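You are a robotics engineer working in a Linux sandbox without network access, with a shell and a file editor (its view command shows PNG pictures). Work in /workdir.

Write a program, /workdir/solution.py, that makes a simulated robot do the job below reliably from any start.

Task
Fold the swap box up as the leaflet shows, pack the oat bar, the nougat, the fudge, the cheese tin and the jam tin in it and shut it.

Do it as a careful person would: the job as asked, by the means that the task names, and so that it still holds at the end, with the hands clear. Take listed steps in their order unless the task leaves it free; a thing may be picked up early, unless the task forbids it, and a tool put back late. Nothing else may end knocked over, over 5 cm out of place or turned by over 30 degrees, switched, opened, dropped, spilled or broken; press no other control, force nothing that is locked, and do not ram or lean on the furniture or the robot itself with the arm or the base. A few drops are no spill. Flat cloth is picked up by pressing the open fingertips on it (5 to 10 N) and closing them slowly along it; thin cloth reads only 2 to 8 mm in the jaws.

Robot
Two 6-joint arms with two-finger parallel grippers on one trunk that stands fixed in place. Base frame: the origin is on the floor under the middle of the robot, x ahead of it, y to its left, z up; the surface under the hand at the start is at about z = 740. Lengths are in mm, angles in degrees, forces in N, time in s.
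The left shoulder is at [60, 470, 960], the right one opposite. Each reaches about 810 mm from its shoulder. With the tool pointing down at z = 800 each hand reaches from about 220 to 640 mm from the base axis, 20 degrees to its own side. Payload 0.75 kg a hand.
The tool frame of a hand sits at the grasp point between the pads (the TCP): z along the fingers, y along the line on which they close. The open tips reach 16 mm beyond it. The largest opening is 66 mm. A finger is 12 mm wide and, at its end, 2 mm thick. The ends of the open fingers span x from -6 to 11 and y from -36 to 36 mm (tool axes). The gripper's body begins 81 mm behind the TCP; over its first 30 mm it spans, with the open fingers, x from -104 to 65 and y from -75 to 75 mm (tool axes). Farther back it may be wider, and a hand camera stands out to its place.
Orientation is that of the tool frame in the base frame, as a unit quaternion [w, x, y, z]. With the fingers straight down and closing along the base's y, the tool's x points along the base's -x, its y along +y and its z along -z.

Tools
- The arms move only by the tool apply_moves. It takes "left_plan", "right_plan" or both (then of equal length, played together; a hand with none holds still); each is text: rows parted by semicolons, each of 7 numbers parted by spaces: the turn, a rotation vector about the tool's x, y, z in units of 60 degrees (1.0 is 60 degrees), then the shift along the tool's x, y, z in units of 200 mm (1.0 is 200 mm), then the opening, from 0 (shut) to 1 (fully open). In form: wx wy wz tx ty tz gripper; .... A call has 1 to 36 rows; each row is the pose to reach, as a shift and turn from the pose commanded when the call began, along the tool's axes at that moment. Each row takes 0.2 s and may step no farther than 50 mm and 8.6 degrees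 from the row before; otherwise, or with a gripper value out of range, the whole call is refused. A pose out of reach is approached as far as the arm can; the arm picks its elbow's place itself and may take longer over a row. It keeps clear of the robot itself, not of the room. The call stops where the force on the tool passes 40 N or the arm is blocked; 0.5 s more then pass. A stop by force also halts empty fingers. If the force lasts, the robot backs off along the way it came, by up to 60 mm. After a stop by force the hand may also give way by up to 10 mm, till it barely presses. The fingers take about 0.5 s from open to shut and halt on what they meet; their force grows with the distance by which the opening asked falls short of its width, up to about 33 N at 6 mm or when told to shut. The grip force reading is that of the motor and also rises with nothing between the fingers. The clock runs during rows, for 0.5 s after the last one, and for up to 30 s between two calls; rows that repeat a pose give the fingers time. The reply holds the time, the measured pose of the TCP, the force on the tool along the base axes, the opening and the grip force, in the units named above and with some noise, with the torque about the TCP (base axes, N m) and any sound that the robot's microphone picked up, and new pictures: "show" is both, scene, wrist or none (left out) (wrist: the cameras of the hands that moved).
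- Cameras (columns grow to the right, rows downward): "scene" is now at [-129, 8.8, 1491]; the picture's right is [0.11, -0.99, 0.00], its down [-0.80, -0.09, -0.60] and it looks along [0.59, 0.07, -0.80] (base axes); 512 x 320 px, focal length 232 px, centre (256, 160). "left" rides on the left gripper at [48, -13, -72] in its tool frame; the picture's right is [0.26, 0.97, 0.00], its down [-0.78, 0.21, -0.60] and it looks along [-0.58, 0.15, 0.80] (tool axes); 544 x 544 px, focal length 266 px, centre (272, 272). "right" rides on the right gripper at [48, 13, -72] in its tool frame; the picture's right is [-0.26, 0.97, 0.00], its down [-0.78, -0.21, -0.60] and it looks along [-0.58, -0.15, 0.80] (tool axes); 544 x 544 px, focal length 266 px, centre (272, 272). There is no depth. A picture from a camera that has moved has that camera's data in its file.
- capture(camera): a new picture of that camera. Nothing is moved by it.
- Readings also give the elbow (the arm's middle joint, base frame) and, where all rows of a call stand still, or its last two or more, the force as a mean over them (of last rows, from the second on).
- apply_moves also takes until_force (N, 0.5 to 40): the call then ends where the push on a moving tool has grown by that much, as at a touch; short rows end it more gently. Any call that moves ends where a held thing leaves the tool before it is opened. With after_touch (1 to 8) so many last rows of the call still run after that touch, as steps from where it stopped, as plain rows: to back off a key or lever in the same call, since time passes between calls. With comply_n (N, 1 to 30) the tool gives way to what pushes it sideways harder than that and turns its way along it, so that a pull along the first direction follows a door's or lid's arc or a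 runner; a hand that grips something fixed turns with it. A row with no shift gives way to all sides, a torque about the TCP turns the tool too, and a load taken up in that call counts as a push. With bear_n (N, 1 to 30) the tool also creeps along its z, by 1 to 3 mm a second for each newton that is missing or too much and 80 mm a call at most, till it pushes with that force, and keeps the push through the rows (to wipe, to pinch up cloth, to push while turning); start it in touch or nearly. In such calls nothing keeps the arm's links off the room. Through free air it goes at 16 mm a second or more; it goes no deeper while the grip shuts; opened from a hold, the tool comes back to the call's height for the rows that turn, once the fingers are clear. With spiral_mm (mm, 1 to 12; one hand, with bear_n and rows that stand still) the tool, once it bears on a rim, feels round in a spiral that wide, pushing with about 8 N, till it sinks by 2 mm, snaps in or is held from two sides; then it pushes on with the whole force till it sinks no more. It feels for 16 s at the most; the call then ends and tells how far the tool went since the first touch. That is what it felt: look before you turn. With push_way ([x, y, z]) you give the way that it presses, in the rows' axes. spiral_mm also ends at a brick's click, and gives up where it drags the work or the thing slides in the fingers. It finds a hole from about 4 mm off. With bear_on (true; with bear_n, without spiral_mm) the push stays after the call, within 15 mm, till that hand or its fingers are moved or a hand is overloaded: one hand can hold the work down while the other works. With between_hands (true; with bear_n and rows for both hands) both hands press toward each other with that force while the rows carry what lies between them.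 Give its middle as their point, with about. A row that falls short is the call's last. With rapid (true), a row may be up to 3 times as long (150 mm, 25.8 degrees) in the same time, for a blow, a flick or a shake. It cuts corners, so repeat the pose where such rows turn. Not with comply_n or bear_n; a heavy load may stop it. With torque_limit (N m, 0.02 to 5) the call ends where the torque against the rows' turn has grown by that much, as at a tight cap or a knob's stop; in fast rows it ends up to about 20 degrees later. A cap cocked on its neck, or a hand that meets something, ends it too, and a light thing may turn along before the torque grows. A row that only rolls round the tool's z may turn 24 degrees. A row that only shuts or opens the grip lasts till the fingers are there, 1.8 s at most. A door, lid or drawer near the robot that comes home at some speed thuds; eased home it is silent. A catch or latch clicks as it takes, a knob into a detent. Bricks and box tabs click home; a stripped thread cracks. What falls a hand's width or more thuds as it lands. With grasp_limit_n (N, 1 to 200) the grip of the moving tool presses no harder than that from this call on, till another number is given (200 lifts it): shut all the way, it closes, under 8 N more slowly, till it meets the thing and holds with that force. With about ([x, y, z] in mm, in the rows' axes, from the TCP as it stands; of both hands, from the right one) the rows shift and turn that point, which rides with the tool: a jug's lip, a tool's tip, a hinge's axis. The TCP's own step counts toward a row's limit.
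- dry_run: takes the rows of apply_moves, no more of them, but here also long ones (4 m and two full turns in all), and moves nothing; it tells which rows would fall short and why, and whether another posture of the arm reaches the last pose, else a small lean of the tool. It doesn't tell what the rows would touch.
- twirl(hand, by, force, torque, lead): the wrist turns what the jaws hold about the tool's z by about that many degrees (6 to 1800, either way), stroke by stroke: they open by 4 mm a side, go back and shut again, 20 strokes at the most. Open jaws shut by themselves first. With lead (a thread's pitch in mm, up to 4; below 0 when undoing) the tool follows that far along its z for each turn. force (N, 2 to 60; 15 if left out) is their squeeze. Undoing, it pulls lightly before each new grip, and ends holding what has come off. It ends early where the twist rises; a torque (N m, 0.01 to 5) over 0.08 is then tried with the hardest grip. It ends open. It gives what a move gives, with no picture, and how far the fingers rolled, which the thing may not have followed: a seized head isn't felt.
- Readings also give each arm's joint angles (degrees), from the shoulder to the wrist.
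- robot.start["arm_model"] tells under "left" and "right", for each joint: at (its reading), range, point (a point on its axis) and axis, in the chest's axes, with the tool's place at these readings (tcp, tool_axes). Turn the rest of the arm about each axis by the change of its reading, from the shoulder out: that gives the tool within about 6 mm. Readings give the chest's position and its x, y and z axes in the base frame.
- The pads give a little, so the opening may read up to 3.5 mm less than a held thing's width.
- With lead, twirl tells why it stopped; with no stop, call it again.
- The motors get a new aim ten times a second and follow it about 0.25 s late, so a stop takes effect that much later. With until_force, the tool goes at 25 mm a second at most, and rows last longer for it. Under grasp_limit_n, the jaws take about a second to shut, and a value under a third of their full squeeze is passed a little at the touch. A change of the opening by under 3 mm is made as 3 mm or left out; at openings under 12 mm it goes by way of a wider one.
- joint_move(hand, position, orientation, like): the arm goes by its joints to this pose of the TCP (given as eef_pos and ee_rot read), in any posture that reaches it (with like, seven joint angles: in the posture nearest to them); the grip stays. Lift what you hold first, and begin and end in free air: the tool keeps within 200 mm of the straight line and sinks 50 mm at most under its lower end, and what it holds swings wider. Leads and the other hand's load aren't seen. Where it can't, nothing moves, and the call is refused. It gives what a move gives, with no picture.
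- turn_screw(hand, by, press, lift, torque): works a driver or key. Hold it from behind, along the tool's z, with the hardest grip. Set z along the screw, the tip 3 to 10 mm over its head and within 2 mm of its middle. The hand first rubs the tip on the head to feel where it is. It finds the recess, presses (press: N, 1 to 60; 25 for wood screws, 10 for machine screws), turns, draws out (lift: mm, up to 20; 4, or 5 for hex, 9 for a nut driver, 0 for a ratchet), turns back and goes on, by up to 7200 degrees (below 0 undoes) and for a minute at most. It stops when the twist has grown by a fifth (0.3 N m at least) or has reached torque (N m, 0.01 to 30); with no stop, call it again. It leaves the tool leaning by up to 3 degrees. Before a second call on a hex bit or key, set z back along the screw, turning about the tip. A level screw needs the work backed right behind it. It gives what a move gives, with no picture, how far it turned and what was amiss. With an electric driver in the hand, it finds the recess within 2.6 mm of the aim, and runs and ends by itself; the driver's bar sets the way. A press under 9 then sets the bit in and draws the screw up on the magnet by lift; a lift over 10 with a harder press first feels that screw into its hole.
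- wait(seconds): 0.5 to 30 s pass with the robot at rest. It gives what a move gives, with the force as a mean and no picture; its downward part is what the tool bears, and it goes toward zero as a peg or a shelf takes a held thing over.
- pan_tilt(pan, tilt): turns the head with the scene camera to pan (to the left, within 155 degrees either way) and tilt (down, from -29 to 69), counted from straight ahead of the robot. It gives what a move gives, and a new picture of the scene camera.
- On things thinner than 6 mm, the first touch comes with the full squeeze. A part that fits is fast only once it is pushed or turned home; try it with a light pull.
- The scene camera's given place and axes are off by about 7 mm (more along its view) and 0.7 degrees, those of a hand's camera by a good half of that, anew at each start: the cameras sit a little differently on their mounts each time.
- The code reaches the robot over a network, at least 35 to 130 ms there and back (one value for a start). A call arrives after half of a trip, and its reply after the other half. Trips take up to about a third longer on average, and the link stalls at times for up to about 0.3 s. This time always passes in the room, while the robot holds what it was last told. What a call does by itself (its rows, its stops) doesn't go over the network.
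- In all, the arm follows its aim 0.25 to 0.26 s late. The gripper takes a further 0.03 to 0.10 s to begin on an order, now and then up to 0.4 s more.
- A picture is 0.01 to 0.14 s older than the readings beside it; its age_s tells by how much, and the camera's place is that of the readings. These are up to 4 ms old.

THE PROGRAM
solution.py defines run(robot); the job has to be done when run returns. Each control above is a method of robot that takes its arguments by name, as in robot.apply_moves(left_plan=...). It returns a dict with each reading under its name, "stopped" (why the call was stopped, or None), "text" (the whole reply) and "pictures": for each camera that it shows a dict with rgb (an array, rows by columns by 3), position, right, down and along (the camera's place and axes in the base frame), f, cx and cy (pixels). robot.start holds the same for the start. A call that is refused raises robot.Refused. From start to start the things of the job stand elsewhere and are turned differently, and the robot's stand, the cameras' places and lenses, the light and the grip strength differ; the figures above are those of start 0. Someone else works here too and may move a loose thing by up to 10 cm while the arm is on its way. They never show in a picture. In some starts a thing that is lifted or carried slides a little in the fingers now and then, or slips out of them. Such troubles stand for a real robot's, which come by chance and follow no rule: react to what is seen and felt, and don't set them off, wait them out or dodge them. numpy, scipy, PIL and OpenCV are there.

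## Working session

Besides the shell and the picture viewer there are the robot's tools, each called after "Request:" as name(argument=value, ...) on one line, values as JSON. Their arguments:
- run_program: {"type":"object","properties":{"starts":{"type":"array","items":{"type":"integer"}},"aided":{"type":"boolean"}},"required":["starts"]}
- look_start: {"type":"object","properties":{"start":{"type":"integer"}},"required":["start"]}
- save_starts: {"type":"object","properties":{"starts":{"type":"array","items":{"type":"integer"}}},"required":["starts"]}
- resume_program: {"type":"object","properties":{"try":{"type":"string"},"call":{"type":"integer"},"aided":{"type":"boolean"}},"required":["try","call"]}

Start 0 reads:
t: 0.0
left_eef_pos: [351.6, 10.9, 979.1]
left_ee_rot: [-0.005, 0.003, 1.0, 0.008]
left_force: [0.7, -0.1, -0.4]
left_moment: [-0.04, -0.03, 0.03]
left_grip_width: 65.9
left_grip_force: 0.1
left_joint angles: [57.6, 43.9, 0.0, 37.7, 0.1, 99.5, 57.2]
left_elbow: [195.1, 258.0, 1134.8]
right_eef_pos: [402.1, -338.8, 1068.1]
right_ee_rot: [-0.006, -0.001, 1.0, -0.003]
right_force: [-0.3, -0.6, -0.2]
right_moment: [0.03, 0.02, 0.01]
right_grip_width: 65.9
right_grip_force: 0.2
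right_joint angles: [21.0, 1.8, 0.0, 86.3, 0.0, 92.7, 20.8]
right_elbow: [124.9, -444.8, 1258.1]
chest position: [0.0, -0.0, 960.0]
chest axes: [[1.0, 0.0, 0.0], [0.0, 1.0, 0.0], [0.0, 0.0, 1.0]]
head pan, tilt: [6.5, 53.5]
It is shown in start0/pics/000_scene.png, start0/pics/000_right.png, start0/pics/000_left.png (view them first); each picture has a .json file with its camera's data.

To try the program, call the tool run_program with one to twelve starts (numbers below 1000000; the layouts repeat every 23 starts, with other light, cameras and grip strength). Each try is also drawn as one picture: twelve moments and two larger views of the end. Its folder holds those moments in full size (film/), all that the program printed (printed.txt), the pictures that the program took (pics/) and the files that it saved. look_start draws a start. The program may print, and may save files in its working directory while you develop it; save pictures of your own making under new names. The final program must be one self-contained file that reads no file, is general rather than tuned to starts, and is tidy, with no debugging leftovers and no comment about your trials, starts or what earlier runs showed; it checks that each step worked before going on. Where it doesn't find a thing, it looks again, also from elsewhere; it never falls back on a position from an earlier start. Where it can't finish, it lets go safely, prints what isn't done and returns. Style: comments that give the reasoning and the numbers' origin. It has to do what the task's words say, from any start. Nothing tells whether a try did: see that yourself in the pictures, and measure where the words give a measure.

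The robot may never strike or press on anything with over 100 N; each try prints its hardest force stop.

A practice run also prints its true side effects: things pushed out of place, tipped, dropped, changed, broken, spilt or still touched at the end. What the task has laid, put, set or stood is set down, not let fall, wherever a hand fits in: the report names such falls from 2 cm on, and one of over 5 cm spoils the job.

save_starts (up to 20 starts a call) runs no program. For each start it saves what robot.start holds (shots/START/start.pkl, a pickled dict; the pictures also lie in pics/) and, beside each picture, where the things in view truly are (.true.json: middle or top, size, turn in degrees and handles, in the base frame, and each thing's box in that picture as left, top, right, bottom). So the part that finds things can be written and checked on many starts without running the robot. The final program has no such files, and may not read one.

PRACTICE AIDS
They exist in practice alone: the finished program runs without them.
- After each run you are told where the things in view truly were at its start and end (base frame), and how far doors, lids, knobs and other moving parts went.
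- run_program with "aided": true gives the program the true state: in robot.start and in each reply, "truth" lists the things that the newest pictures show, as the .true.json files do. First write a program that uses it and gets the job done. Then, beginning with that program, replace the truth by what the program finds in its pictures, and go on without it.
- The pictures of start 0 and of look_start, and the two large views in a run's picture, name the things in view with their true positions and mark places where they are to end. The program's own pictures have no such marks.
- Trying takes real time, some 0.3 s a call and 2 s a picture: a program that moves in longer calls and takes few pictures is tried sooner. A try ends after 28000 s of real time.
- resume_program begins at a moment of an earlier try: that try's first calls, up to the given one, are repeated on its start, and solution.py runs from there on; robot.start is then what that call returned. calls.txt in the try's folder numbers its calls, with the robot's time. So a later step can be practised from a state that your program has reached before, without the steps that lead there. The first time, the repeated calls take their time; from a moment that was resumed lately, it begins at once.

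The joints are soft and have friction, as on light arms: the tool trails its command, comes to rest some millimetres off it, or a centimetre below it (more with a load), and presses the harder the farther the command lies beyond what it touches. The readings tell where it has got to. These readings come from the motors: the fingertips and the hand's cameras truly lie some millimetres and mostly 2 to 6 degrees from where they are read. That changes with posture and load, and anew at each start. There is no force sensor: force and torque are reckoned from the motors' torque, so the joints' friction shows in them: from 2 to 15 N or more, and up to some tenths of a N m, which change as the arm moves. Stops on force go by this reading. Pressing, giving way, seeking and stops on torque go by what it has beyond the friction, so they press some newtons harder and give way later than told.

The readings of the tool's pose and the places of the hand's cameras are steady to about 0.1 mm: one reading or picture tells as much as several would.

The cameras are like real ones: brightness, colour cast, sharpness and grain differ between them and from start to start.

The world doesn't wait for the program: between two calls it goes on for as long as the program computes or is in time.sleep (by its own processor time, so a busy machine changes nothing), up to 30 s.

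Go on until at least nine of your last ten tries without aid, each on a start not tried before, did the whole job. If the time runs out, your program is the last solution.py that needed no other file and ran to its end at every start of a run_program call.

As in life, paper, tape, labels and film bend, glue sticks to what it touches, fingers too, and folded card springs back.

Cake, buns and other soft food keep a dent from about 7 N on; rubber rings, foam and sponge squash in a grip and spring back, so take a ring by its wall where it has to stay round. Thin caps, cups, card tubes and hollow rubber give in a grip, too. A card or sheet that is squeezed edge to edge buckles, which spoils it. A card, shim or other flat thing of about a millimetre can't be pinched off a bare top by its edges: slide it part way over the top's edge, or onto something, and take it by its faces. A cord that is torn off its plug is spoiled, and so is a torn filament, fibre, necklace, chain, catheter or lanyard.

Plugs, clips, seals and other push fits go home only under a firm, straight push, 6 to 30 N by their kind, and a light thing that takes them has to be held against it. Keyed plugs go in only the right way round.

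```bash
cd /workdir; ls -laR . | head -50; cat start0/pics/*.json
```

```text
.:
total 16
drwxr-xr-x  4 agent agent 4096 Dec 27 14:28 .
drwxr-xr-x 22 root  root  4096 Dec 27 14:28 ..
drwxr-xr-x  2 agent agent 4096 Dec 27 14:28 pics
drwxr-xr-x  3 agent agent 4096 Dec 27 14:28 start0

./pics:
total 8
drwxr-xr-x 2 agent agent 4096 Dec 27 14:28 .
drwxr-xr-x 4 agent agent 4096 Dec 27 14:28 ..

./start0:
total 12
drwxr-xr-x 3 agent agent 4096 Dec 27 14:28 .
drwxr-xr-x 4 agent agent 4096 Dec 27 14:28 ..
drwxr-xr-x 2 agent agent 4096 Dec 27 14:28 pics

./start0/pics:
total 1108
drwxr-xr-x 2 agent agent   4096 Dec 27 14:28 .
drwxr-xr-x 3 agent agent   4096 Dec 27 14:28 ..
-rw-r--r-- 1 agent agent    194 Jan  1  1970 000_left.json
-rw-r--r-- 1 agent agent 445259 Jan  1  1970 000_left.png
-rw-r--r-- 1 agent agent    196 Jan  1  1970 000_right.json
-rw-r--r-- 1 agent agent 421877 Jan  1  1970 000_right.png
-rw-r--r-- 1 agent agent    195 Jan  1  1970 000_scene.json
-rw-r--r-- 1 agent agent 243612 Jan  1  1970 000_scene.png
{"position": [303.5, -3.3, 1052.4], "right": [-0.2518, 0.9676, 0.0183], "down": [0.7835, 0.1926, 0.5908], "along": [0.5682, 0.163, -0.8066], "f": 265.9, "cx": 272.0, "cy": 272.0, "age_s": 0.054}{"position": [354.2, -325.3, 1140.8], "right": [0.2527, 0.9675, -0.0077], "down": [0.7838, -0.2, 0.5879], "along": [0.5672, -0.1546, -0.8089], "f": 265.9, "cx": 272.0, "cy": 272.0, "age_s": 0.026}{"position": [-129.0, 8.8, 1491.0], "right": [0.1125, -0.9937, 0.0], "down": [-0.7985, -0.0904, -0.5951], "along": [0.5914, 0.0669, -0.8036], "f": 232.4, "cx": 256.0, "cy": 160.0, "age_s": 0.036}
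```

View /workdir/start0/pics/000_scene.png

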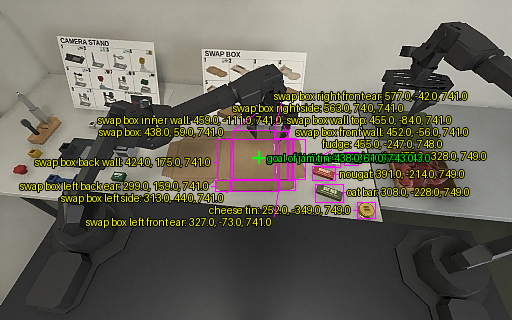

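View /workdir/start0/pics/000_right.png

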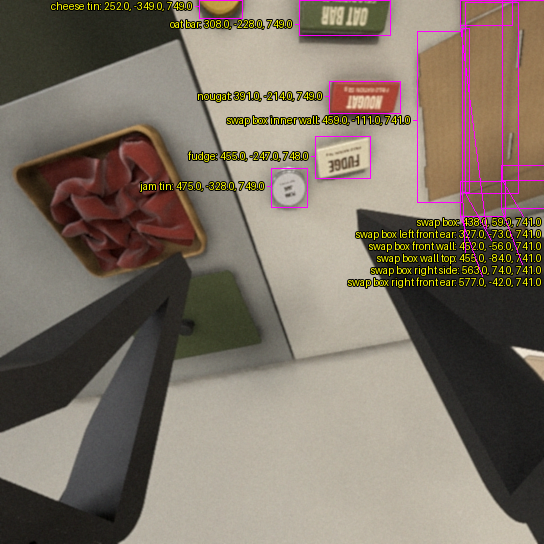

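View /workdir/start0/pics/000_left.png

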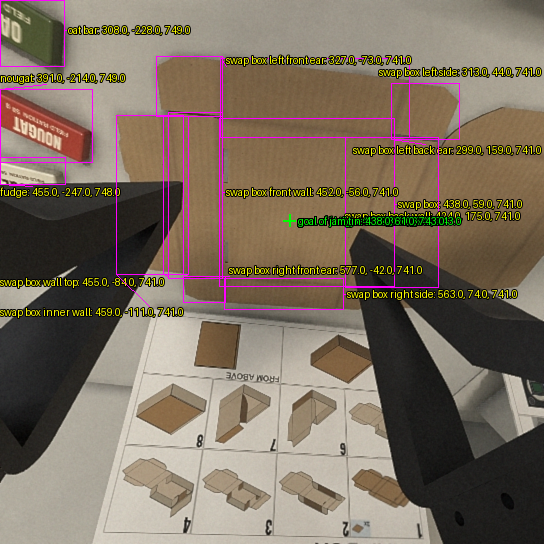

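Request:
save_starts(starts=[0,1,2,3,4,5,6,7,8,9,10,11,12,13,14,15,16,17,18,19])

```text
shots/0: start.pkl, pics/000_scene.true.json, pics/000_right.true.json, pics/000_left.true.json
shots/1: start.pkl, pics/000_scene.true.json, pics/000_right.true.json, pics/000_left.true.json
shots/2: start.pkl, pics/000_scene.true.json, pics/000_right.true.json, pics/000_left.true.json
shots/3: start.pkl, pics/000_scene.true.json, pics/000_right.true.json, pics/000_left.true.json
shots/4: start.pkl, pics/000_scene.true.json, pics/000_right.true.json, pics/000_left.true.json
shots/5: start.pkl, pics/000_scene.true.json, pics/000_right.true.json, pics/000_left.true.json
shots/6: start.pkl, pics/000_scene.true.json, pics/000_right.true.json, pics/000_left.true.json
shots/7: start.pkl, pics/000_scene.true.json, pics/000_right.true.json, pics/000_left.true.json
shots/8: start.pkl, pics/000_scene.true.json, pics/000_right.true.json, pics/000_left.true.json
shots/9: start.pkl, pics/000_scene.true.json, pics/000_right.true.json, pics/000_left.true.json
shots/10: start.pkl, pics/000_scene.true.json, pics/000_right.true.json, pics/000_left.true.json
shots/11: start.pkl, pics/000_scene.true.json, pics/000_right.true.json, pics/000_left.true.json
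shots/12: start.pkl, pics/000_scene.true.json, pics/000_right.true.json, pics/000_left.true.json
shots/13: start.pkl, pics/000_scene.true.json, pics/000_right.true.json, pics/000_left.true.json
shots/14: start.pkl, pics/000_scene.true.json, pics/000_right.true.json, pics/000_left.true.json
shots/15: start.pkl, pics/000_scene.true.json, pics/000_right.true.json, pics/000_left.true.json
shots/16: start.pkl, pics/000_scene.true.json, pics/000_right.true.json, pics/000_left.true.json
shots/17: start.pkl, pics/000_scene.true.json, pics/000_right.true.json, pics/000_left.true.json
shots/18: start.pkl, pics/000_scene.true.json, pics/000_right.true.json, pics/000_left.true.json
shots/19: start.pkl, pics/000_scene.true.json, pics/000_right.true.json, pics/000_left.true.json
```

```bash
cd /workdir; nproc; free -g; python3 -V; pip list 2>/dev/null | head -50
```

```text
2
               total        used        free      shared  buff/cache   available
Mem:               3           0           3           0           0           3
Swap:              0           0           0
Python 3.13.15
```

```bash
cd /workdir; ls shots/0/pics; cat shots/0/pics/000_scene.true.json; echo; python3 -c "
import pickle
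d=pickle.load(open('shots/0/start.pkl','rb'))
for k,v in d.items():
    if k!='pictures': print(k,v)
print({k:{a:(b if a!='rgb' else b.shape) for a,b in v.items()} for k,v in d['pictures'].items()})
import cv2,scipy,numpy;print(cv2.__version__,scipy.__version__,numpy.__version__)
"
```

```text
000_left.json
000_left.png
000_left.true.json
000_right.json
000_right.png
000_right.true.json
000_scene.json
000_scene.png
000_scene.true.json
{"time_s": 0.0, "things": [{"name": "swap box", "centre": [438.0, 59.0, 741.0], "size": [203.0, 183.0, 3.0], "yaw": 7.0, "tilt": 0, "foot_top_z": [740.0, 743.0], "box": [230, 139, 279, 180]}, {"name": "oat bar", "centre": [308.0, -228.0, 749.0], "size": [92.0, 34.0, 18.0], "yaw": -107.0, "tilt": 0, "foot_top_z": [740.0, 758.0], "box": [315, 184, 343, 202]}, {"name": "swap box inside", "top": [438.0, 61.0, 743.0], "size": [176.0, 146.0], "yaw": 7.0}, {"name": "nougat", "centre": [391.0, -214.0, 749.0], "size": [80.0, 32.0, 18.0], "yaw": -106.0, "tilt": 0, "foot_top_z": [740.0, 758.0], "box": [312, 166, 335, 180]}, {"name": "fudge", "centre": [455.0, -247.0, 748.0], "size": [70.0, 40.0, 17.0], "yaw": -93.0, "tilt": 0, "foot_top_z": [740.0, 757.0], "box": [322, 155, 340, 167]}, {"name": "cheese tin", "centre": [252.0, -349.0, 749.0], "size": [52.0, 52.0, 19.0], "yaw": -81.0, "tilt": 0, "foot_top_z": [740.0, 759.0], "box": [357, 202, 375, 218]}, {"name": "jam tin", "centre": [475.0, -328.0, 749.0], "size": [52.0, 52.0, 19.0], "yaw": -88.0, "tilt": 0, "foot_top_z": [740.0, 759.0], "box": [344, 152, 358, 165]}, {"name": "swap box left side", "centre": [313.0, 44.0, 741.0], "moves": "turns", "axis": [-0.12, 0.99, 0.0], "pivot": [337.0, 47.0, 741.0], "now": 0.0, "shut_open": [90.0, 0.0], "box": [230, 179, 279, 191]}, {"name": "swap box left front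 ear", "centre": [327.0, -73.0, 741.0], "handles": [[340.0, -94.0, 741.0]], "moves": "turns", "axis": [-0.99, -0.12, 0.0], "pivot": [323.0, -44.0, 741.0], "now": -0.0, "shut_open": [90.0, 0.0], "box": [278, 180, 295, 190]}, {"name": "swap box front wall", "centre": [452.0, -56.0, 741.0], "moves": "turns", "axis": [-0.99, -0.12, 0.0], "pivot": [449.0, -32.0, 741.0], "now": -0.0, "shut_open": [90.0, 0.0], "box": [275, 138, 292, 180]}, {"name": "swap box wall top", "centre": [455.0, -84.0, 741.0], "moves": "turns", "axis": [-0.99, -0.12, 0.0], "pivot": [455.0, -81.0, 741.0], "now": -0.0, "shut_open": [90.0, 0.0], "box": [287, 139, 293, 179]}, {"name": "swap box left back ear", "centre": [299.0, 159.0, 741.0], "handles": [[306.0, 181.0, 741.0]], "moves": "turns", "axis": [0.99, 0.12, 0.0], "pivot": [302.0, 132.0, 741.0], "now": 0.0, "shut_open": [90.0, 0.0], "box": [215, 180, 231, 191]}, {"name": "swap box inner wall", "centre": [459.0, -111.0, 741.0], "handles": [[461.0, -127.0, 741.0]], "moves": "turns", "axis": [-0.99, -0.12, 0.0], "pivot": [456.0, -87.0, 741.0], "now": 0.0, "shut_open": [90.0, 0.0], "box": [288, 139, 305, 179]}, {"name": "swap box back wall", "centre": [424.0, 175.0, 741.0], "moves": "turns", "axis": [0.99, 0.12, 0.0], "pivot": [427.0, 150.0, 741.0], "now": -0.0, "shut_open": [90.0, 0.0], "box": [217, 139, 233, 180]}, {"name": "swap box right side", "centre": [563.0, 74.0, 741.0], "moves": "turns", "axis": [0.12, -0.99, 0.0], "pivot": [539.0, 71.0, 741.0], "now": 0.0, "shut_open": [90.0, 0.0], "box": [233, 130, 275, 139]}, {"name": "swap box right front ear", "centre": [577.0, -42.0, 741.0], "handles": [[576.0, -66.0, 741.0]], "moves": "turns", "axis": [-0.99, -0.12, 0.0], "pivot": [574.0, -13.0, 741.0], "now": -0.0, "shut_open": [90.0, 0.0], "box": [274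, 131, 288, 139]}]}
stopped None
text t: 0.0
left_eef_pos: [351.6, 10.9, 979.1]
left_ee_rot: [-0.005, 0.003, 1.0, 0.008]
left_force: [0.7, -0.1, -0.4]
left_moment: [-0.04, -0.03, 0.03]
left_grip_width: 65.9
left_grip_force: 0.1
left_joint angles: [57.6, 43.9, 0.0, 37.7, 0.1, 99.5, 57.2]
left_elbow: [195.1, 258.0, 1134.8]
right_eef_pos: [402.1, -338.8, 1068.1]
right_ee_rot: [-0.006, -0.001, 1.0, -0.003]
right_force: [-0.3, -0.6, -0.2]
right_moment: [0.03, 0.02, 0.01]
right_grip_width: 65.9
right_grip_force: 0.2
right_joint angles: [21.0, 1.8, 0.0, 86.3, 0.0, 92.7, 20.8]
right_elbow: [124.9, -444.8, 1258.1]
chest position: [0.0, -0.0, 960.0]
chest axes: [[1.0, 0.0, 0.0], [0.0, 1.0, 0.0], [0.0, 0.0, 1.0]]
head pan, tilt: [6.5, 53.5]
t 0.0
left_eef_pos [351.6, 10.9, 979.1]
left_ee_rot [-0.005, 0.003, 1.0, 0.008]
left_force [0.7, -0.1, -0.4]
left_moment [-0.04, -0.03, 0.03]
left_grip_width 65.9
left_grip_force 0.1
left_joint angles [57.6, 43.9, 0.0, 37.7, 0.1, 99.5, 57.2]
left_elbow [195.1, 258.0, 1134.8]
right_eef_pos [402.1, -338.8, 1068.1]
right_ee_rot [-0.006, -0.001, 1.0, -0.003]
right_force [-0.3, -0.6, -0.2]
right_moment [0.03, 0.02, 0.01]
right_grip_width 65.9
right_grip_force 0.2
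right_joint angles [21.0, 1.8, 0.0, 86.3, 0.0, 92.7, 20.8]
right_elbow [124.9, -444.8, 1258.1]
chest position [0.0, -0.0, 960.0]
chest axes [[1.0, 0.0, 0.0], [0.0, 1.0, 0.0], [0.0, 0.0, 1.0]]
head pan, tilt [6.5, 53.5]
arm_model {'left': {'at': [57.56, 43.91, 0.0, 37.69, 0.08, 99.54, 57.21], 'range': [[-175.0, 175.0], [-104.0, 70.0], [0.0, 0.0], [2.0, 178.0], [-175.0, 175.0], [-105.0, 126.0], [-175.0, 175.0]], 'point': [[60.0, 470.0, -48.0], [60.0, 470.0, 0.0], [60.0, 470.0, 0.0], [194.6, 258.2, 174.8], [300.7, 91.2, 204.1], [353.8, 7.7, 218.7], [352.6, 9.4, 113.9]], 'axis': [[0.0, 0.0, -1.0], [0.844, 0.5364, 0.0], [0.0, 0.0, 0.0], [0.844, 0.5364, 0.0], [-0.5306, 0.8349, -0.1461], [0.8441, 0.5362, -0.0014], [0.0118, -0.0161, 0.9998]], 'slides': [False, False, False, False, False, False, False], 'tcp': [351.5, 10.9, 19.0], 'tool_axes': [[-0.9999, 0.0054, 0.0111], [0.0056, 0.9999, 0.016], [-0.011, 0.0161, -0.9998]]}, 'right': {'at': [20.99, 1.84, 0.0, 86.26, 0.01, 92.69, 20.83], 'range': [[-175.0, 175.0], [-104.0, 70.0], [0.0, 0.0], [2.0, 178.0], [-175.0, 175.0], [-105.0, 126.0], [-175.0, 175.0]], 'point': [[60.0, -470.0, -48.1], [60.0, -470.0, 0.0], [60.0, -470.0, 0.0], [124.6, -445.2, 297.9], [311.2, -373.6, 304.6], [404.5, -337.8, 307.9], [403.2, -338.3, 203.1]], 'axis': [[0.0, 0.0, 1.0], [-0.3582, 0.9336, 0.0], [0.0, 0.0, 0.0], [-0.3582, 0.9336, 0.0], [0.9331, 0.358, 0.0331], [-0.3582, 0.9336, 0.0001], [-0.0129, -0.0048, -0.9999]], 'slides': [False, False, False, False, False, False, False], 'tcp': [402.0, -338.8, 108.1], 'tool_axes': [[-0.9999, -0.0021, 0.0121], [-0.0021, 1.0, -0.0048], [-0.0121, -0.0048, -0.9999]]}}
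{'scene': {'position': array([-129. ,    8.8, 1491. ]), 'right': array([ 0.1125, -0.9937,  0.    ]), 'down': array([-0.7985, -0.0904, -0.5951]), 'along': array([ 0.5914,  0.0669, -0.8036]), 'f': 232.4, 'cx': 256.0, 'cy': 160.0, 'age_s': 0.036, 'rgb': (320, 512, 3)}, 'right': {'position': array([ 354.2, -325.3, 1140.8]), 'right': array([ 0.2527,  0.9675, -0.0077]), 'down': array([ 0.7838, -0.2   ,  0.5879]), 'along': array([ 0.5672, -0.1546, -0.8089]), 'f': 265.9, 'cx': 272.0, 'cy': 272.0, 'age_s': 0.026, 'rgb': (544, 544, 3)}, 'left': {'position': array([ 303.5,   -3.3, 1052.4]), 'right': array([-0.2518,  0.9676,  0.0183]), 'down': array([0.7835, 0.1926, 0.5908]), 'along': array([ 0.5682,  0.163 , -0.8066]), 'f': 265.9, 'cx': 272.0, 'cy': 272.0, 'age_s': 0.054, 'rgb': (544, 544, 3)}}
4.12.0 1.16.1 2.3.5
```

```bash
cd /workdir; cat > mont.py <<'E'
import sys,cv2,numpy as np
def mont(files,out,cols=3,scale=1.0,labels=None):
    ims=[cv2.imread(f) if isinstance(f,str) else f for f in files]
    ims=[cv2.resize(i,None,fx=scale,fy=scale,interpolation=cv2.INTER_CUBIC if scale>1 else cv2.INTER_AREA) for i in ims]
    h=max(i.shape[0] for i in ims);w=max(i.shape[1] for i in ims)
    rows=(len(ims)+cols-1)//cols
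    M=np.zeros((rows*h,cols*w,3),np.uint8)
    for k,i in enumerate(ims):
        r,c=divmod(k,cols);M[r*h:r*h+i.shape[0],c*w:c*w+i.shape[1]]=i
        l=labels[k] if labels else (files[k][-28:] if isinstance(files[k],str) else str(k))
        cv2.putText(M,l,(c*w+3,r*h+14),0,0.45,(0,255,255),1)
    cv2.imwrite(out,M)
if __name__=='__main__':
    mont(sys.argv[4:],sys.argv[1],int(sys.argv[2]),float(sys.argv[3]))
E
python3 mont.py /tmp/a.png 3 1 shots/{0,1,2,3,4,5,6,7,8,9,10,11}/pics/000_scene.png
python3 mont.py /tmp/b.png 1 2.5 shots/0/pics/000_left.png
python3 - <<'E'
import json
for s in range(20):
    d={}
    for c in ['scene','left','right']:
        for t in json.load(open(f'shots/{s}/pics/000_{c}.true.json'))['things']: d[t['name']]=t
    print(s,[ (n,d[n].get('centre',d[n].get('top')),d[n]['size'],d[n]['yaw']) for n in d if 'size' in d[n]])
E
```

```text
0 [('swap box', [438.0, 59.0, 741.0], [203.0, 183.0, 3.0], 7.0), ('oat bar', [308.0, -228.0, 749.0], [92.0, 34.0, 18.0], -107.0), ('swap box inside', [438.0, 61.0, 743.0], [176.0, 146.0], 7.0), ('nougat', [391.0, -214.0, 749.0], [80.0, 32.0, 18.0], -106.0), ('fudge', [455.0, -247.0, 748.0], [70.0, 40.0, 17.0], -93.0), ('cheese tin', [252.0, -349.0, 749.0], [52.0, 52.0, 19.0], -81.0), ('jam tin', [475.0, -328.0, 749.0], [52.0, 52.0, 19.0], -88.0)]
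1 [('swap box', [375.0, 21.0, 741.0], [203.0, 183.0, 3.0], -6.0), ('oat bar', [285.0, -239.0, 749.0], [92.0, 34.0, 18.0], -89.0), ('swap box inside', [375.0, 23.0, 743.0], [176.0, 146.0], -6.0), ('nougat', [383.0, -270.0, 749.0], [80.0, 32.0, 18.0], -87.0), ('fudge', [439.0, -239.0, 748.0], [70.0, 40.0, 17.0], -87.0), ('cheese tin', [260.0, -341.0, 749.0], [52.0, 52.0, 19.0], -115.0), ('jam tin', [499.0, -335.0, 749.0], [52.0, 52.0, 19.0], -45.0)]
2 [('swap box', [411.0, 85.0, 741.0], [203.0, 183.0, 3.0], -2.0), ('oat bar', [289.0, -210.0, 749.0], [92.0, 34.0, 18.0], -102.0), ('swap box inside', [411.0, 87.0, 743.0], [176.0, 146.0], -2.0), ('nougat', [416.0, -238.0, 749.0], [80.0, 32.0, 18.0], -116.0), ('fudge', [505.0, -202.0, 748.0], [70.0, 40.0, 17.0], -102.0), ('cheese tin', [319.0, -335.0, 749.0], [52.0, 52.0, 19.0], -100.0), ('jam tin', [585.0, -281.0, 749.0], [52.0, 52.0, 19.0], -76.0)]
3 [('swap box', [367.0, 98.0, 741.0], [203.0, 183.0, 3.0], 4.0), ('oat bar', [361.0, -179.0, 749.0], [92.0, 34.0, 18.0], -107.0), ('swap box inside', [367.0, 100.0, 743.0], [176.0, 146.0], 4.0), ('nougat', [462.0, -176.0, 749.0], [80.0, 32.0, 18.0], -98.0), ('fudge', [536.0, -118.0, 748.0], [70.0, 40.0, 17.0], -63.0), ('cheese tin', [328.0, -335.0, 749.0], [52.0, 52.0, 19.0], -85.0), ('jam tin', [451.0, -337.0, 749.0], [52.0, 52.0, 19.0], -95.0)]
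4 [('swap box', [432.0, 105.0, 741.0], [203.0, 183.0, 3.0], 14.0), ('oat bar', [253.0, -235.0, 749.0], [92.0, 34.0, 18.0], -55.0), ('swap box inside', [432.0, 107.0, 743.0], [176.0, 146.0], 14.0), ('nougat', [372.0, -191.0, 749.0], [80.0, 32.0, 18.0], -74.0), ('fudge', [449.0, -206.0, 748.0], [70.0, 40.0, 17.0], -70.0), ('cheese tin', [276.0, -332.0, 749.0], [52.0, 52.0, 19.0], -109.0), ('jam tin', [510.0, -330.0, 749.0], [52.0, 52.0, 19.0], -74.0)]
5 [('swap box', [319.0, 101.0, 741.0], [203.0, 183.0, 3.0], 7.0), ('oat bar', [302.0, -193.0, 749.0], [92.0, 34.0, 18.0], -68.0), ('swap box inside', [319.0, 103.0, 743.0], [176.0, 146.0], 7.0), ('nougat', [382.0, -195.0, 749.0], [80.0, 32.0, 18.0], -113.0), ('fudge', [504.0, -124.0, 748.0], [70.0, 40.0, 17.0], -54.0), ('cheese tin', [357.0, -323.0, 749.0], [52.0, 52.0, 19.0], -102.0), ('jam tin', [459.0, -329.0, 749.0], [52.0, 52.0, 19.0], -96.0), ('wooden tray', [440.0, -580.0, 755.0], [210.0, 190.0, 30.0], -90.0)]
6 [('swap box', [458.0, 55.0, 741.0], [203.0, 183.0, 3.0], 7.0), ('oat bar', [346.0, -203.0, 749.0], [92.0, 34.0, 18.0], -112.0), ('swap box inside', [457.0, 57.0, 743.0], [176.0, 146.0], 7.0), ('nougat', [494.0, -229.0, 749.0], [80.0, 32.0, 18.0], -87.0), ('fudge', [573.0, -208.0, 748.0], [70.0, 40.0, 17.0], -71.0), ('cheese tin', [310.0, -368.0, 749.0], [52.0, 52.0, 19.0], -108.0), ('jam tin', [505.0, -368.0, 749.0], [52.0, 52.0, 19.0], -56.0)]
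7 [('swap box', [425.0, 68.0, 741.0], [203.0, 183.0, 3.0], 6.0), ('oat bar', [356.0, -241.0, 749.0], [92.0, 34.0, 18.0], -75.0), ('swap box inside', [425.0, 70.0, 743.0], [176.0, 146.0], 6.0), ('nougat', [465.0, -305.0, 749.0], [80.0, 32.0, 18.0], -89.0), ('fudge', [507.0, -183.0, 748.0], [70.0, 40.0, 17.0], -73.0), ('cheese tin', [425.0, -398.0, 749.0], [52.0, 52.0, 19.0], -78.0), ('jam tin', [532.0, -383.0, 749.0], [52.0, 52.0, 19.0], -99.0)]
8 [('swap box', [462.0, 86.0, 741.0], [203.0, 183.0, 3.0], -14.0), ('oat bar', [299.0, -237.0, 749.0], [92.0, 34.0, 18.0], -102.0), ('swap box inside', [462.0, 88.0, 743.0], [176.0, 146.0], -14.0), ('nougat', [428.0, -199.0, 749.0], [80.0, 32.0, 18.0], -84.0), ('fudge', [571.0, -197.0, 748.0], [70.0, 40.0, 17.0], -61.0), ('cheese tin', [380.0, -296.0, 749.0], [52.0, 52.0, 19.0], -73.0), ('jam tin', [493.0, -344.0, 749.0], [52.0, 52.0, 19.0], -71.0), ('wooden tray', [490.0, -580.0, 755.0], [210.0, 190.0, 30.0], -90.0)]
9 [('swap box', [425.0, 46.0, 741.0], [203.0, 183.0, 3.0], 26.0), ('oat bar', [278.0, -175.0, 749.0], [92.0, 34.0, 18.0], -89.0), ('swap box inside', [424.0, 47.0, 743.0], [176.0, 146.0], 26.0), ('nougat', [375.0, -233.0, 749.0], [80.0, 32.0, 18.0], -75.0), ('fudge', [534.0, -214.0, 748.0], [70.0, 40.0, 17.0], -109.0), ('cheese tin', [342.0, -323.0, 749.0], [52.0, 52.0, 19.0], -77.0), ('jam tin', [495.0, -328.0, 749.0], [52.0, 52.0, 19.0], -103.0)]
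10 [('swap box', [351.0, 58.0, 741.0], [203.0, 183.0, 3.0], 3.0), ('oat bar', [240.0, -220.0, 749.0], [92.0, 34.0, 18.0], -102.0), ('swap box inside', [351.0, 60.0, 743.0], [176.0, 146.0], 3.0), ('nougat', [355.0, -246.0, 749.0], [80.0, 32.0, 18.0], -90.0), ('fudge', [501.0, -231.0, 748.0], [70.0, 40.0, 17.0], -64.0), ('cheese tin', [230.0, -323.0, 749.0], [52.0, 52.0, 19.0], -104.0), ('jam tin', [429.0, -332.0, 749.0], [52.0, 52.0, 19.0], -100.0)]
11 [('swap box', [384.0, 97.0, 741.0], [203.0, 183.0, 3.0], 32.0), ('oat bar', [256.0, -239.0, 749.0], [92.0, 34.0, 18.0], -86.0), ('swap box inside', [383.0, 98.0, 743.0], [176.0, 146.0], 32.0), ('nougat', [423.0, -178.0, 749.0], [80.0, 32.0, 18.0], -78.0), ('fudge', [504.0, -129.0, 748.0], [70.0, 40.0, 17.0], -76.0), ('cheese tin', [292.0, -355.0, 749.0], [52.0, 52.0, 19.0], -76.0), ('jam tin', [400.0, -337.0, 749.0], [52.0, 52.0, 19.0], -53.0)]
12 [('swap box', [378.0, 57.0, 741.0], [203.0, 183.0, 3.0], -4.0), ('oat bar', [305.0, -211.0, 749.0], [92.0, 34.0, 18.0], -65.0), ('swap box inside', [378.0, 59.0, 743.0], [176.0, 146.0], -4.0), ('nougat', [401.0, -229.0, 749.0], [80.0, 32.0, 18.0], -69.0), ('fudge', [490.0, -221.0, 748.0], [70.0, 40.0, 17.0], -107.0), ('cheese tin', [315.0, -351.0, 749.0], [52.0, 52.0, 19.0], -80.0), ('jam tin', [459.0, -330.0, 749.0], [52.0, 52.0, 19.0], -60.0)]
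13 [('swap box', [414.0, 42.0, 741.0], [203.0, 183.0, 3.0], 32.0), ('oat bar', [308.0, -204.0, 749.0], [92.0, 34.0, 18.0], -101.0), ('swap box inside', [413.0, 43.0, 743.0], [176.0, 146.0], 32.0), ('nougat', [450.0, -224.0, 749.0], [80.0, 32.0, 18.0], -92.0), ('fudge', [531.0, -226.0, 748.0], [70.0, 40.0, 17.0], -80.0), ('cheese tin', [337.0, -312.0, 749.0], [52.0, 52.0, 19.0], -101.0), ('jam tin', [480.0, -319.0, 749.0], [52.0, 52.0, 19.0], -40.0)]
14 [('swap box', [407.0, 106.0, 741.0], [203.0, 183.0, 3.0], -5.0), ('oat bar', [346.0, -195.0, 749.0], [92.0, 34.0, 18.0], -106.0), ('swap box inside', [407.0, 107.0, 743.0], [176.0, 146.0], -5.0), ('nougat', [437.0, -178.0, 749.0], [80.0, 32.0, 18.0], -81.0), ('fudge', [538.0, -117.0, 748.0], [70.0, 40.0, 17.0], -102.0), ('cheese tin', [362.0, -354.0, 749.0], [52.0, 52.0, 19.0], -94.0), ('jam tin', [546.0, -308.0, 749.0], [52.0, 52.0, 19.0], -77.0)]
15 [('swap box', [446.0, 27.0, 741.0], [203.0, 183.0, 3.0], -11.0), ('oat bar', [231.0, -254.0, 749.0], [92.0, 34.0, 18.0], -97.0), ('swap box inside', [446.0, 29.0, 743.0], [176.0, 146.0], -11.0), ('nougat', [391.0, -236.0, 749.0], [80.0, 32.0, 18.0], -67.0), ('fudge', [467.0, -266.0, 748.0], [70.0, 40.0, 17.0], -89.0), ('cheese tin', [304.0, -281.0, 749.0], [52.0, 52.0, 19.0], -68.0), ('jam tin', [521.0, -379.0, 749.0], [52.0, 52.0, 19.0], -48.0), ('wooden tray', [440.0, -630.0, 755.0], [210.0, 190.0, 30.0], -90.0)]
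16 [('swap box', [429.0, 89.0, 741.0], [203.0, 183.0, 3.0], 19.0), ('oat bar', [303.0, -207.0, 749.0], [92.0, 34.0, 18.0], -64.0), ('swap box inside', [428.0, 91.0, 743.0], [176.0, 146.0], 19.0), ('nougat', [416.0, -202.0, 749.0], [80.0, 32.0, 18.0], -101.0), ('fudge', [519.0, -162.0, 748.0], [70.0, 40.0, 17.0], -79.0), ('cheese tin', [287.0, -335.0, 749.0], [52.0, 52.0, 19.0], -91.0), ('jam tin', [402.0, -308.0, 749.0], [52.0, 52.0, 19.0], -83.0), ('wooden tray', [440.0, -580.0, 755.0], [210.0, 190.0, 30.0], -90.0)]
17 [('swap box', [365.0, 109.0, 741.0], [203.0, 183.0, 3.0], 3.0), ('oat bar', [303.0, -180.0, 749.0], [92.0, 34.0, 18.0], -77.0), ('swap box inside', [365.0, 110.0, 743.0], [176.0, 146.0], 3.0), ('nougat', [379.0, -160.0, 749.0], [80.0, 32.0, 18.0], -72.0), ('fudge', [495.0, -215.0, 748.0], [70.0, 40.0, 17.0], -59.0), ('cheese tin', [310.0, -304.0, 749.0], [52.0, 52.0, 19.0], -93.0), ('jam tin', [448.0, -318.0, 749.0], [52.0, 52.0, 19.0], -84.0)]
18 [('swap box', [444.0, 33.0, 741.0], [203.0, 183.0, 3.0], 7.0), ('oat bar', [258.0, -183.0, 749.0], [92.0, 34.0, 18.0], -91.0), ('swap box inside', [444.0, 35.0, 743.0], [176.0, 146.0], 7.0), ('nougat', [348.0, -227.0, 749.0], [80.0, 32.0, 18.0], -106.0), ('fudge', [440.0, -228.0, 748.0], [70.0, 40.0, 17.0], -103.0), ('cheese tin', [393.0, -323.0, 749.0], [52.0, 52.0, 19.0], -124.0), ('jam tin', [543.0, -304.0, 749.0], [52.0, 52.0, 19.0], -102.0), ('wooden tray', [440.0, -580.0, 755.0], [210.0, 190.0, 30.0], -90.0)]
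19 [('swap box', [399.0, 43.0, 741.0], [203.0, 183.0, 3.0], -6.0), ('oat bar', [251.0, -218.0, 749.0], [92.0, 34.0, 18.0], -101.0), ('swap box inside', [399.0, 45.0, 743.0], [176.0, 146.0], -6.0), ('nougat', [337.0, -236.0, 749.0], [80.0, 32.0, 18.0], -87.0), ('fudge', [445.0, -271.0, 748.0], [70.0, 40.0, 17.0], -67.0), ('cheese tin', [318.0, -361.0, 749.0], [52.0, 52.0, 19.0], -91.0), ('jam tin', [529.0, -291.0, 749.0], [52.0, 52.0, 19.0], -75.0), ('wooden tray', [440.0, -580.0, 755.0], [210.0, 190.0, 30.0], -90.0)]
```

View /tmp/a.png

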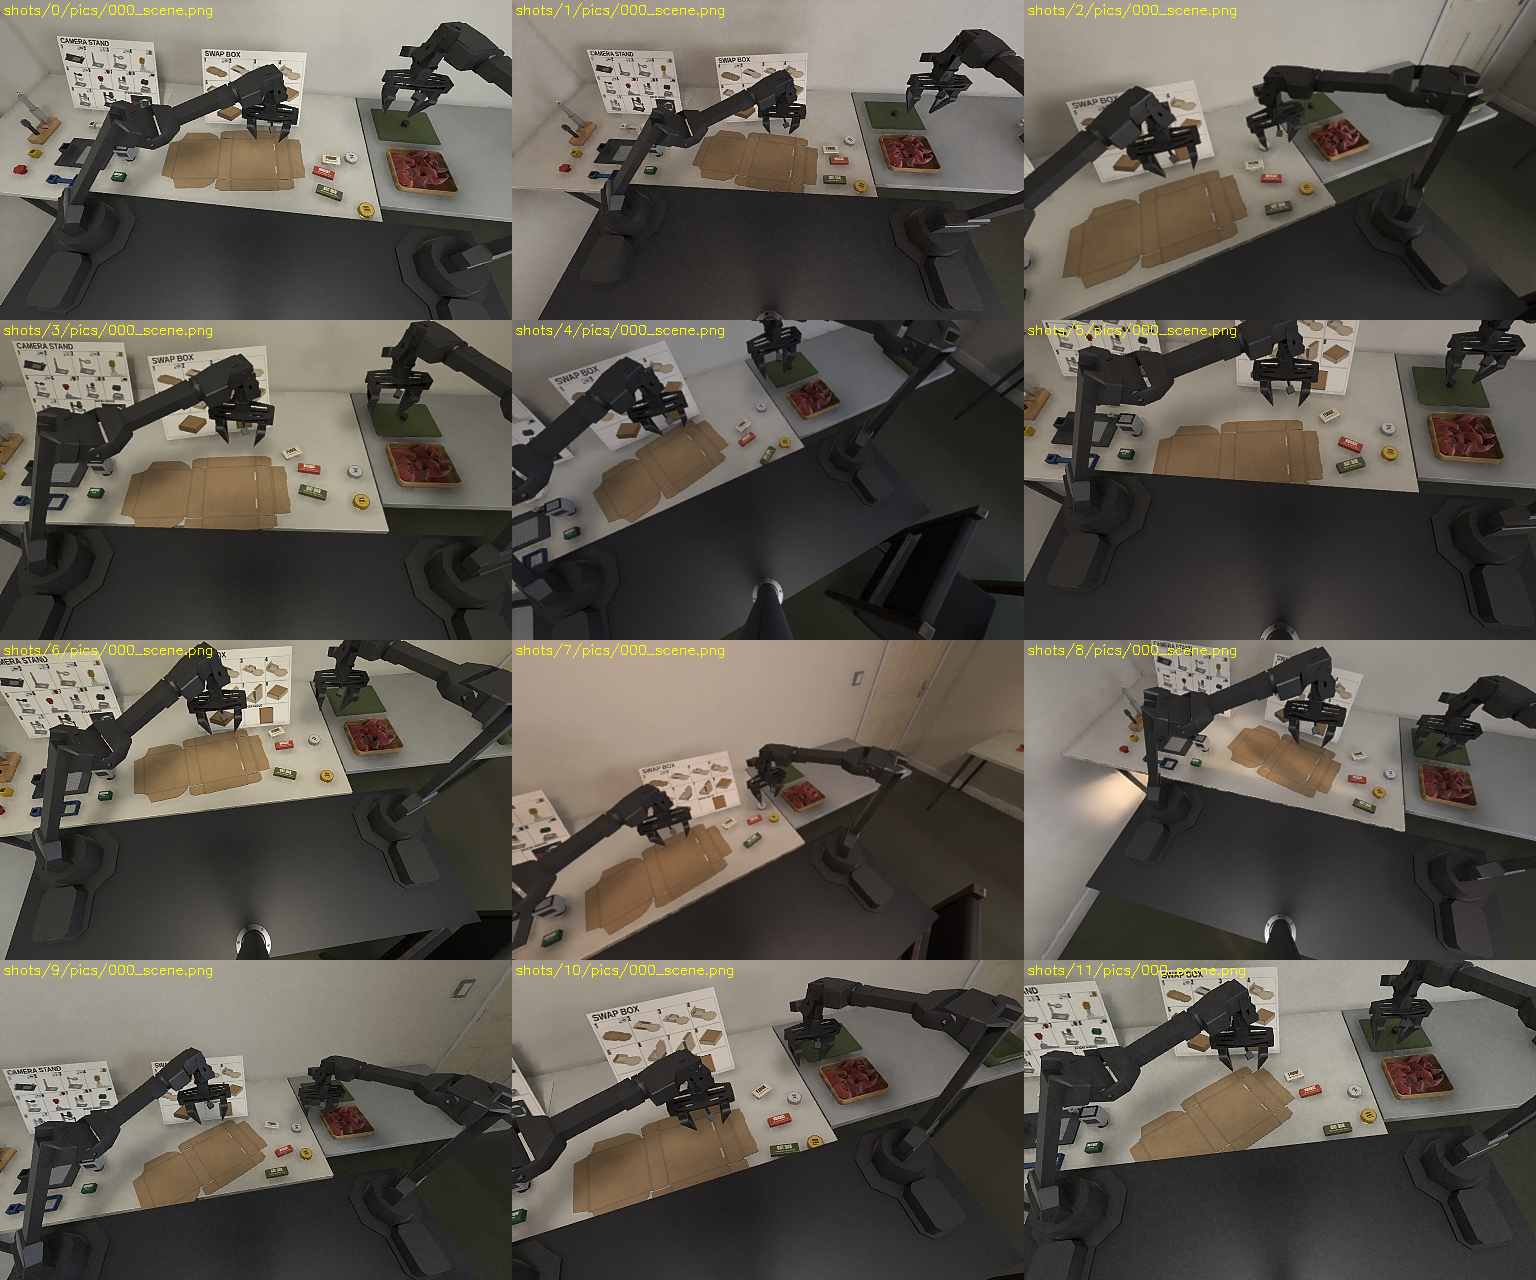

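View /tmp/b.png

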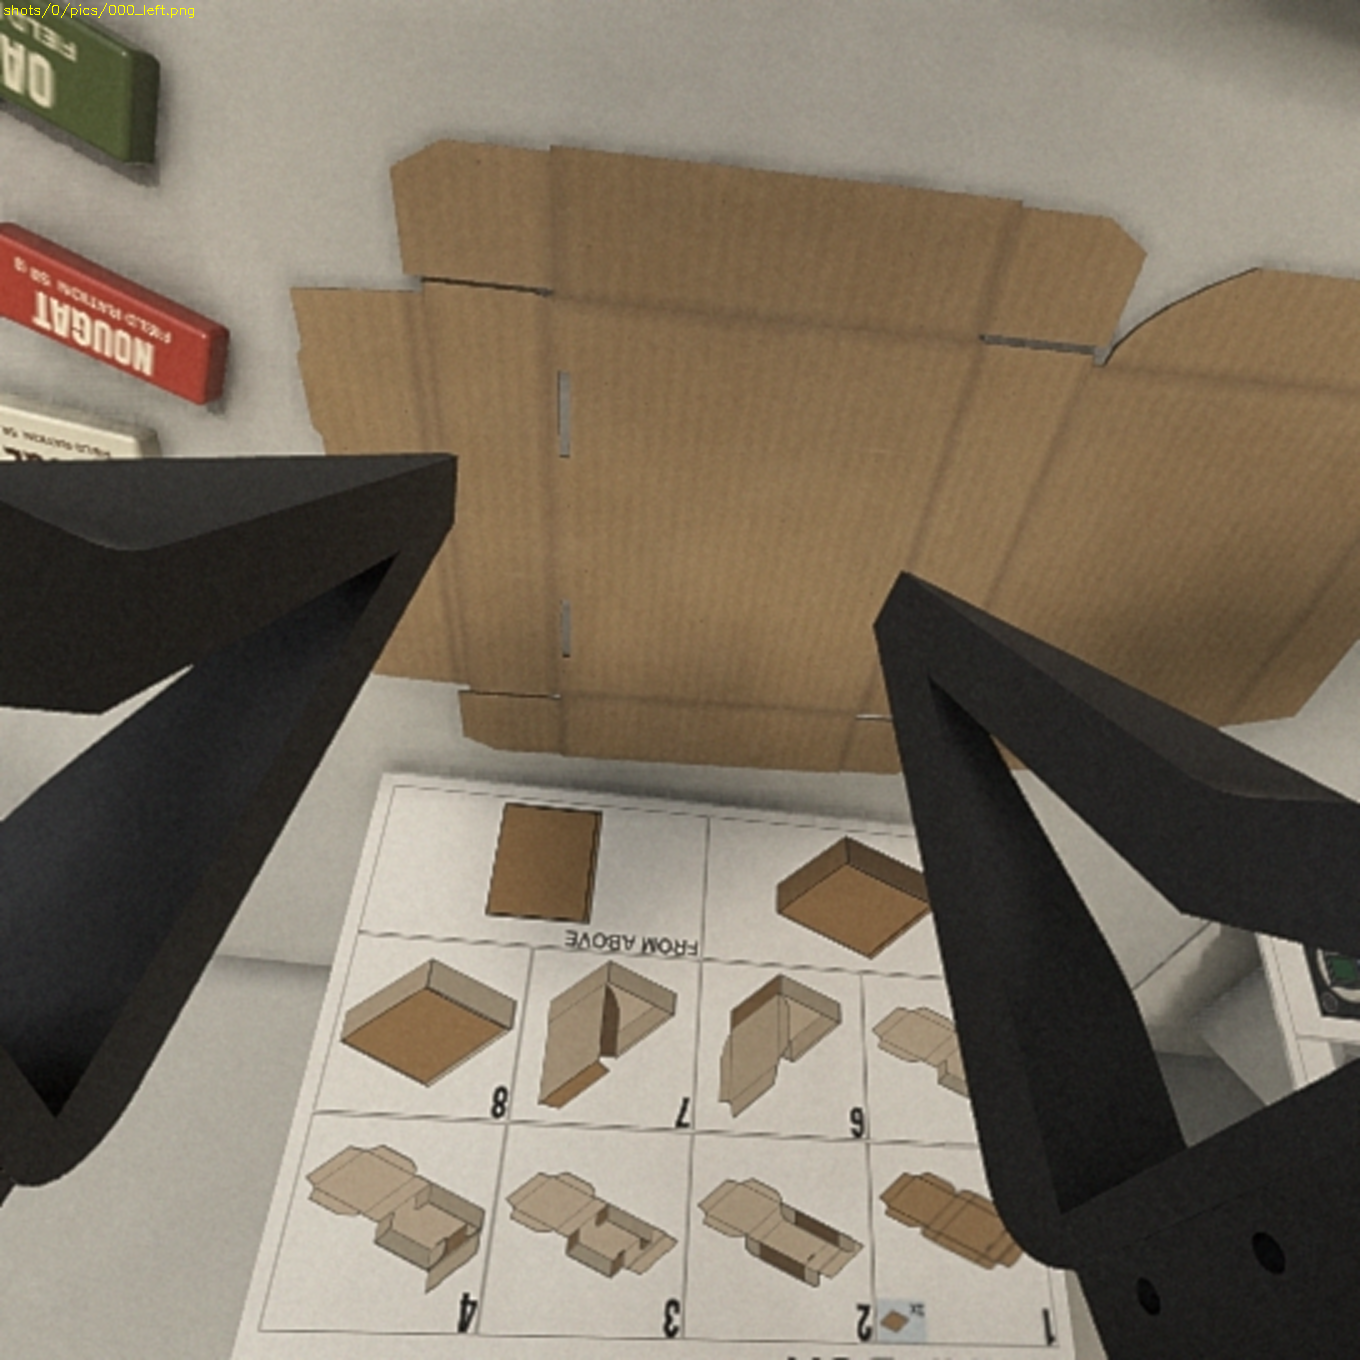

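```bash
cd /workdir; python3 - <<'E'
import json,numpy as np,collections,pickle
acc=collections.defaultdict(list)
for s in range(20):
    d={}
    for c in ['scene','left','right']:
        for t in json.load(open(f'shots/{s}/pics/000_{c}.true.json'))['things']: d[t['name']]=t
    b=d['swap box'];c=np.array(b['centre']);a=np.radians(b['yaw'])
    # refine yaw
    R=np.array([[np.cos(a),-np.sin(a),0],[np.sin(a),np.cos(a),0],[0,0,1]])
    for n,t in d.items():
        if 'pivot' in t:
            h=t.get('handles',[[np.nan]*3])[0]
            acc[n].append(np.r_[(np.array(t['centre'])-c)@R,(np.array(t['pivot'])-c)@R,np.array(t['axis'])@R,(np.array(h)-c)@R,t['shut_open']])
    p=pickle.load(open(f'shots/{s}/start.pkl','rb'))
    print(s,b['centre'],b['yaw'],p['left_eef_pos'],p['right_eef_pos'],p['head pan, tilt'],p['pictures']['scene']['position'],p['pictures']['scene']['f'],p['pictures']['left']['f'],[n for n in d if 'swap' not in n and 'tin' not in n])
np.set_printoptions(precision=1,suppress=True,linewidth=200)
for n,v in acc.items(): print(n,len(v),np.mean(v,0))
E
```

```text
0 [438.0, 59.0, 741.0] 7.0 [351.6, 10.9, 979.1] [402.1, -338.8, 1068.1] [6.5, 53.5] [-129.     8.8 1491. ] 232.4 265.9 ['oat bar', 'nougat', 'fudge']
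1 [375.0, 21.0, 741.0] -6.0 [351.7, 2.1, 968.4] [390.4, -442.1, 1051.8] [3.6, 55.9] [-131.4    4.8 1487.8] 200.5 265.9 ['oat bar', 'nougat', 'fudge']
2 [411.0, 85.0, 741.0] -2.0 [349.9, 41.3, 1021.8] [343.6, -236.7, 1004.1] [-25.3, 48.1] [-130.8  -36.  1498.7] 248.2 265.9 ['oat bar', 'nougat', 'fudge']
3 [367.0, 98.0, 741.0] 4.0 [348.7, 50.0, 1005.4] [453.3, -335.1, 1023.9] [2.1, 54.5] [-129.7    2.8 1489.5] 263.8 265.9 ['oat bar', 'nougat', 'fudge']
4 [432.0, 105.0, 741.0] 14.0 [347.3, 61.0, 999.5] [343.6, -306.7, 1066.8] [-27.1, 65.9] [-150.3  -29.1 1473.9] 199.8 265.9 ['oat bar', 'nougat', 'fudge']
5 [319.0, 101.0, 741.0] 7.0 [350.4, 31.0, 975.2] [427.4, -418.9, 1010.6] [3.8, 62.6] [-139.7    4.5 1479.4] 261.0 265.9 ['oat bar', 'nougat', 'fudge', 'napkin', 'wooden tray']
6 [458.0, 55.0, 741.0] 7.0 [351.4, 21.0, 1019.6] [414.1, -335.7, 1009.6] [-8.3, 62.3] [-140.    -9.7 1479.7] 220.0 265.9 ['oat bar', 'nougat', 'fudge']
7 [425.0, 68.0, 741.0] 6.0 [349.3, 42.5, 972.7] [343.6, -315.4, 1003.0] [-29.2, 43.3] [-129.7  -43.2 1505.8] 191.7 265.9 ['oat bar', 'nougat', 'fudge']
8 [462.0, 86.0, 741.0] -14.0 [285.4, 41.9, 1069.8] [385.2, -326.1, 1017.7] [14.3, 61.8] [-140.7   16.9 1480.3] 193.0 265.9 ['oat bar', 'nougat', 'fudge', 'napkin', 'wooden tray']
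9 [425.0, 46.0, 741.0] 26.0 [350.1, 38.0, 1032.3] [370.2, -330.6, 978.8] [-9.8, 45.9] [-122.   -14.7 1501.9] 205.7 265.9 ['oat bar', 'nougat', 'fudge', 'napkin']
10 [351.0, 58.0, 741.0] 3.0 [287.0, -9.6, 943.1] [385.7, -338.6, 974.2] [-18.9, 54.9] [-134.2  -24.9 1489. ] 265.9 265.9 ['oat bar', 'nougat', 'fudge']
11 [384.0, 97.0, 741.0] 32.0 [350.9, 32.0, 987.3] [391.7, -367.8, 997.5] [-6.4, 58.4] [-134.7   -8.2 1484.5] 256.5 265.9 ['oat bar', 'nougat', 'fudge']
12 [378.0, 57.0, 741.0] -4.0 [351.7, 8.9, 981.7] [384.4, -355.8, 1052.5] [-18.4, 48.7] [-127.7  -26.4 1497.7] 212.7 265.9 ['oat bar', 'nougat', 'fudge']
13 [414.0, 42.0, 741.0] 32.0 [350.2, 38.8, 1011.0] [348.5, -310.7, 1054.6] [-20.3, 52.2] [-132.   -27.7 1492.8] 226.4 265.9 ['oat bar', 'nougat', 'fudge']
14 [407.0, 106.0, 741.0] -5.0 [347.2, 59.7, 1023.6] [315.6, -310.4, 1024.8] [-20.5, 56.5] [-136.8  -26.3 1486.9] 223.2 265.9 ['oat bar', 'nougat', 'fudge']
15 [446.0, 27.0, 741.0] -11.0 [351.3, 18.3, 970.4] [377.4, -442.4, 989.0] [-16.6, 52.7] [-130.9  -22.7 1492.1] 251.1 265.9 ['oat bar', 'nougat', 'fudge', 'napkin', 'wooden tray']
16 [429.0, 89.0, 741.0] 19.0 [288.0, 9.4, 1042.1] [411.4, -374.6, 1005.6] [4.6, 55.7] [-131.3    6.1 1488. ] 239.3 265.9 ['oat bar', 'nougat', 'fudge', 'napkin', 'wooden tray']
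17 [365.0, 109.0, 741.0] 3.0 [349.9, 34.7, 968.6] [422.0, -322.9, 991.9] [-4.8, 63.5] [-141.1   -5.5 1478.3] 260.1 265.9 ['oat bar', 'nougat', 'fudge']
18 [444.0, 33.0, 741.0] 7.0 [286.1, 35.3, 1073.6] [308.8, -347.6, 1001.3] [-30.2, 48.4] [-134.6  -42.2 1498.1] 207.7 265.9 ['oat bar', 'nougat', 'fudge', 'napkin', 'wooden tray']
19 [399.0, 43.0, 741.0] -6.0 [350.3, 33.3, 1012.5] [377.8, -429.7, 969.0] [-8.4, 59.4] [-136.3  -10.5 1483.2] 216.2 265.9 ['oat bar', 'nougat', 'fudge', 'napkin', 'wooden tray']
swap box left side 19 [-126.1   -0.1    0.  -101.5   -0.1    0.    -0.     1.     0.     nan    nan    nan   90.     0. ]
swap box left front ear 20 [-125.9 -117.6    0.  -126.7  -88.4    0.    -1.    -0.     0.  -115.9 -140.3    0.    90.     0. ]
swap box front wall 20 [   0.1 -116.2    0.     0.1  -91.5    0.    -1.    -0.     0.     nan    nan    nan   90.     0. ]
swap box wall top 20 [   0.2 -144.1    0.     0.1 -140.5    0.    -1.    -0.     0.     nan    nan    nan   90.     0. ]
swap box left back ear 19 [-126.1  115.6    0.  -126.8   88.1    0.     1.     0.     0.  -116.3  136.7    0.    90.     0. ]
swap box inner wall 19 [   0.3 -171.4    0.     0.2 -147.4    0.    -1.    -0.     0.     0.2 -187.7    0.    90.     0. ]
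swap box back wall 19 [ -0.2 116.4   0.   -0.   91.6   0.    1.    0.    0.    nan   nan   nan  90.    0. ]
swap box right side 15 [126.1   0.1   0.  101.4   0.1   0.    0.   -1.    0.    nan   nan   nan  90.    0. ]
swap box right front ear 13 [ 126.3 -117.2    0.   127.   -88.1    0.    -1.    -0.     0.   122.1 -140.     0.    90.     0. ]
swap box left lid wing 1 [-115.7  230.8    0.   -95.9  228.4    0.     0.     1.     0.  -129.4  242.6    0.    90.     0. ]
swap box right back ear 1 [125.6 116.1   0.  126.1  88.6   0.    1.   -0.    0.  120.8 136.8   0.   90.    0. ]
swap box lid 1 [ -0.9 226.9   0.   -0.5 140.7   0.    1.   -0.    0.    nan   nan   nan  90.    0. ]
```

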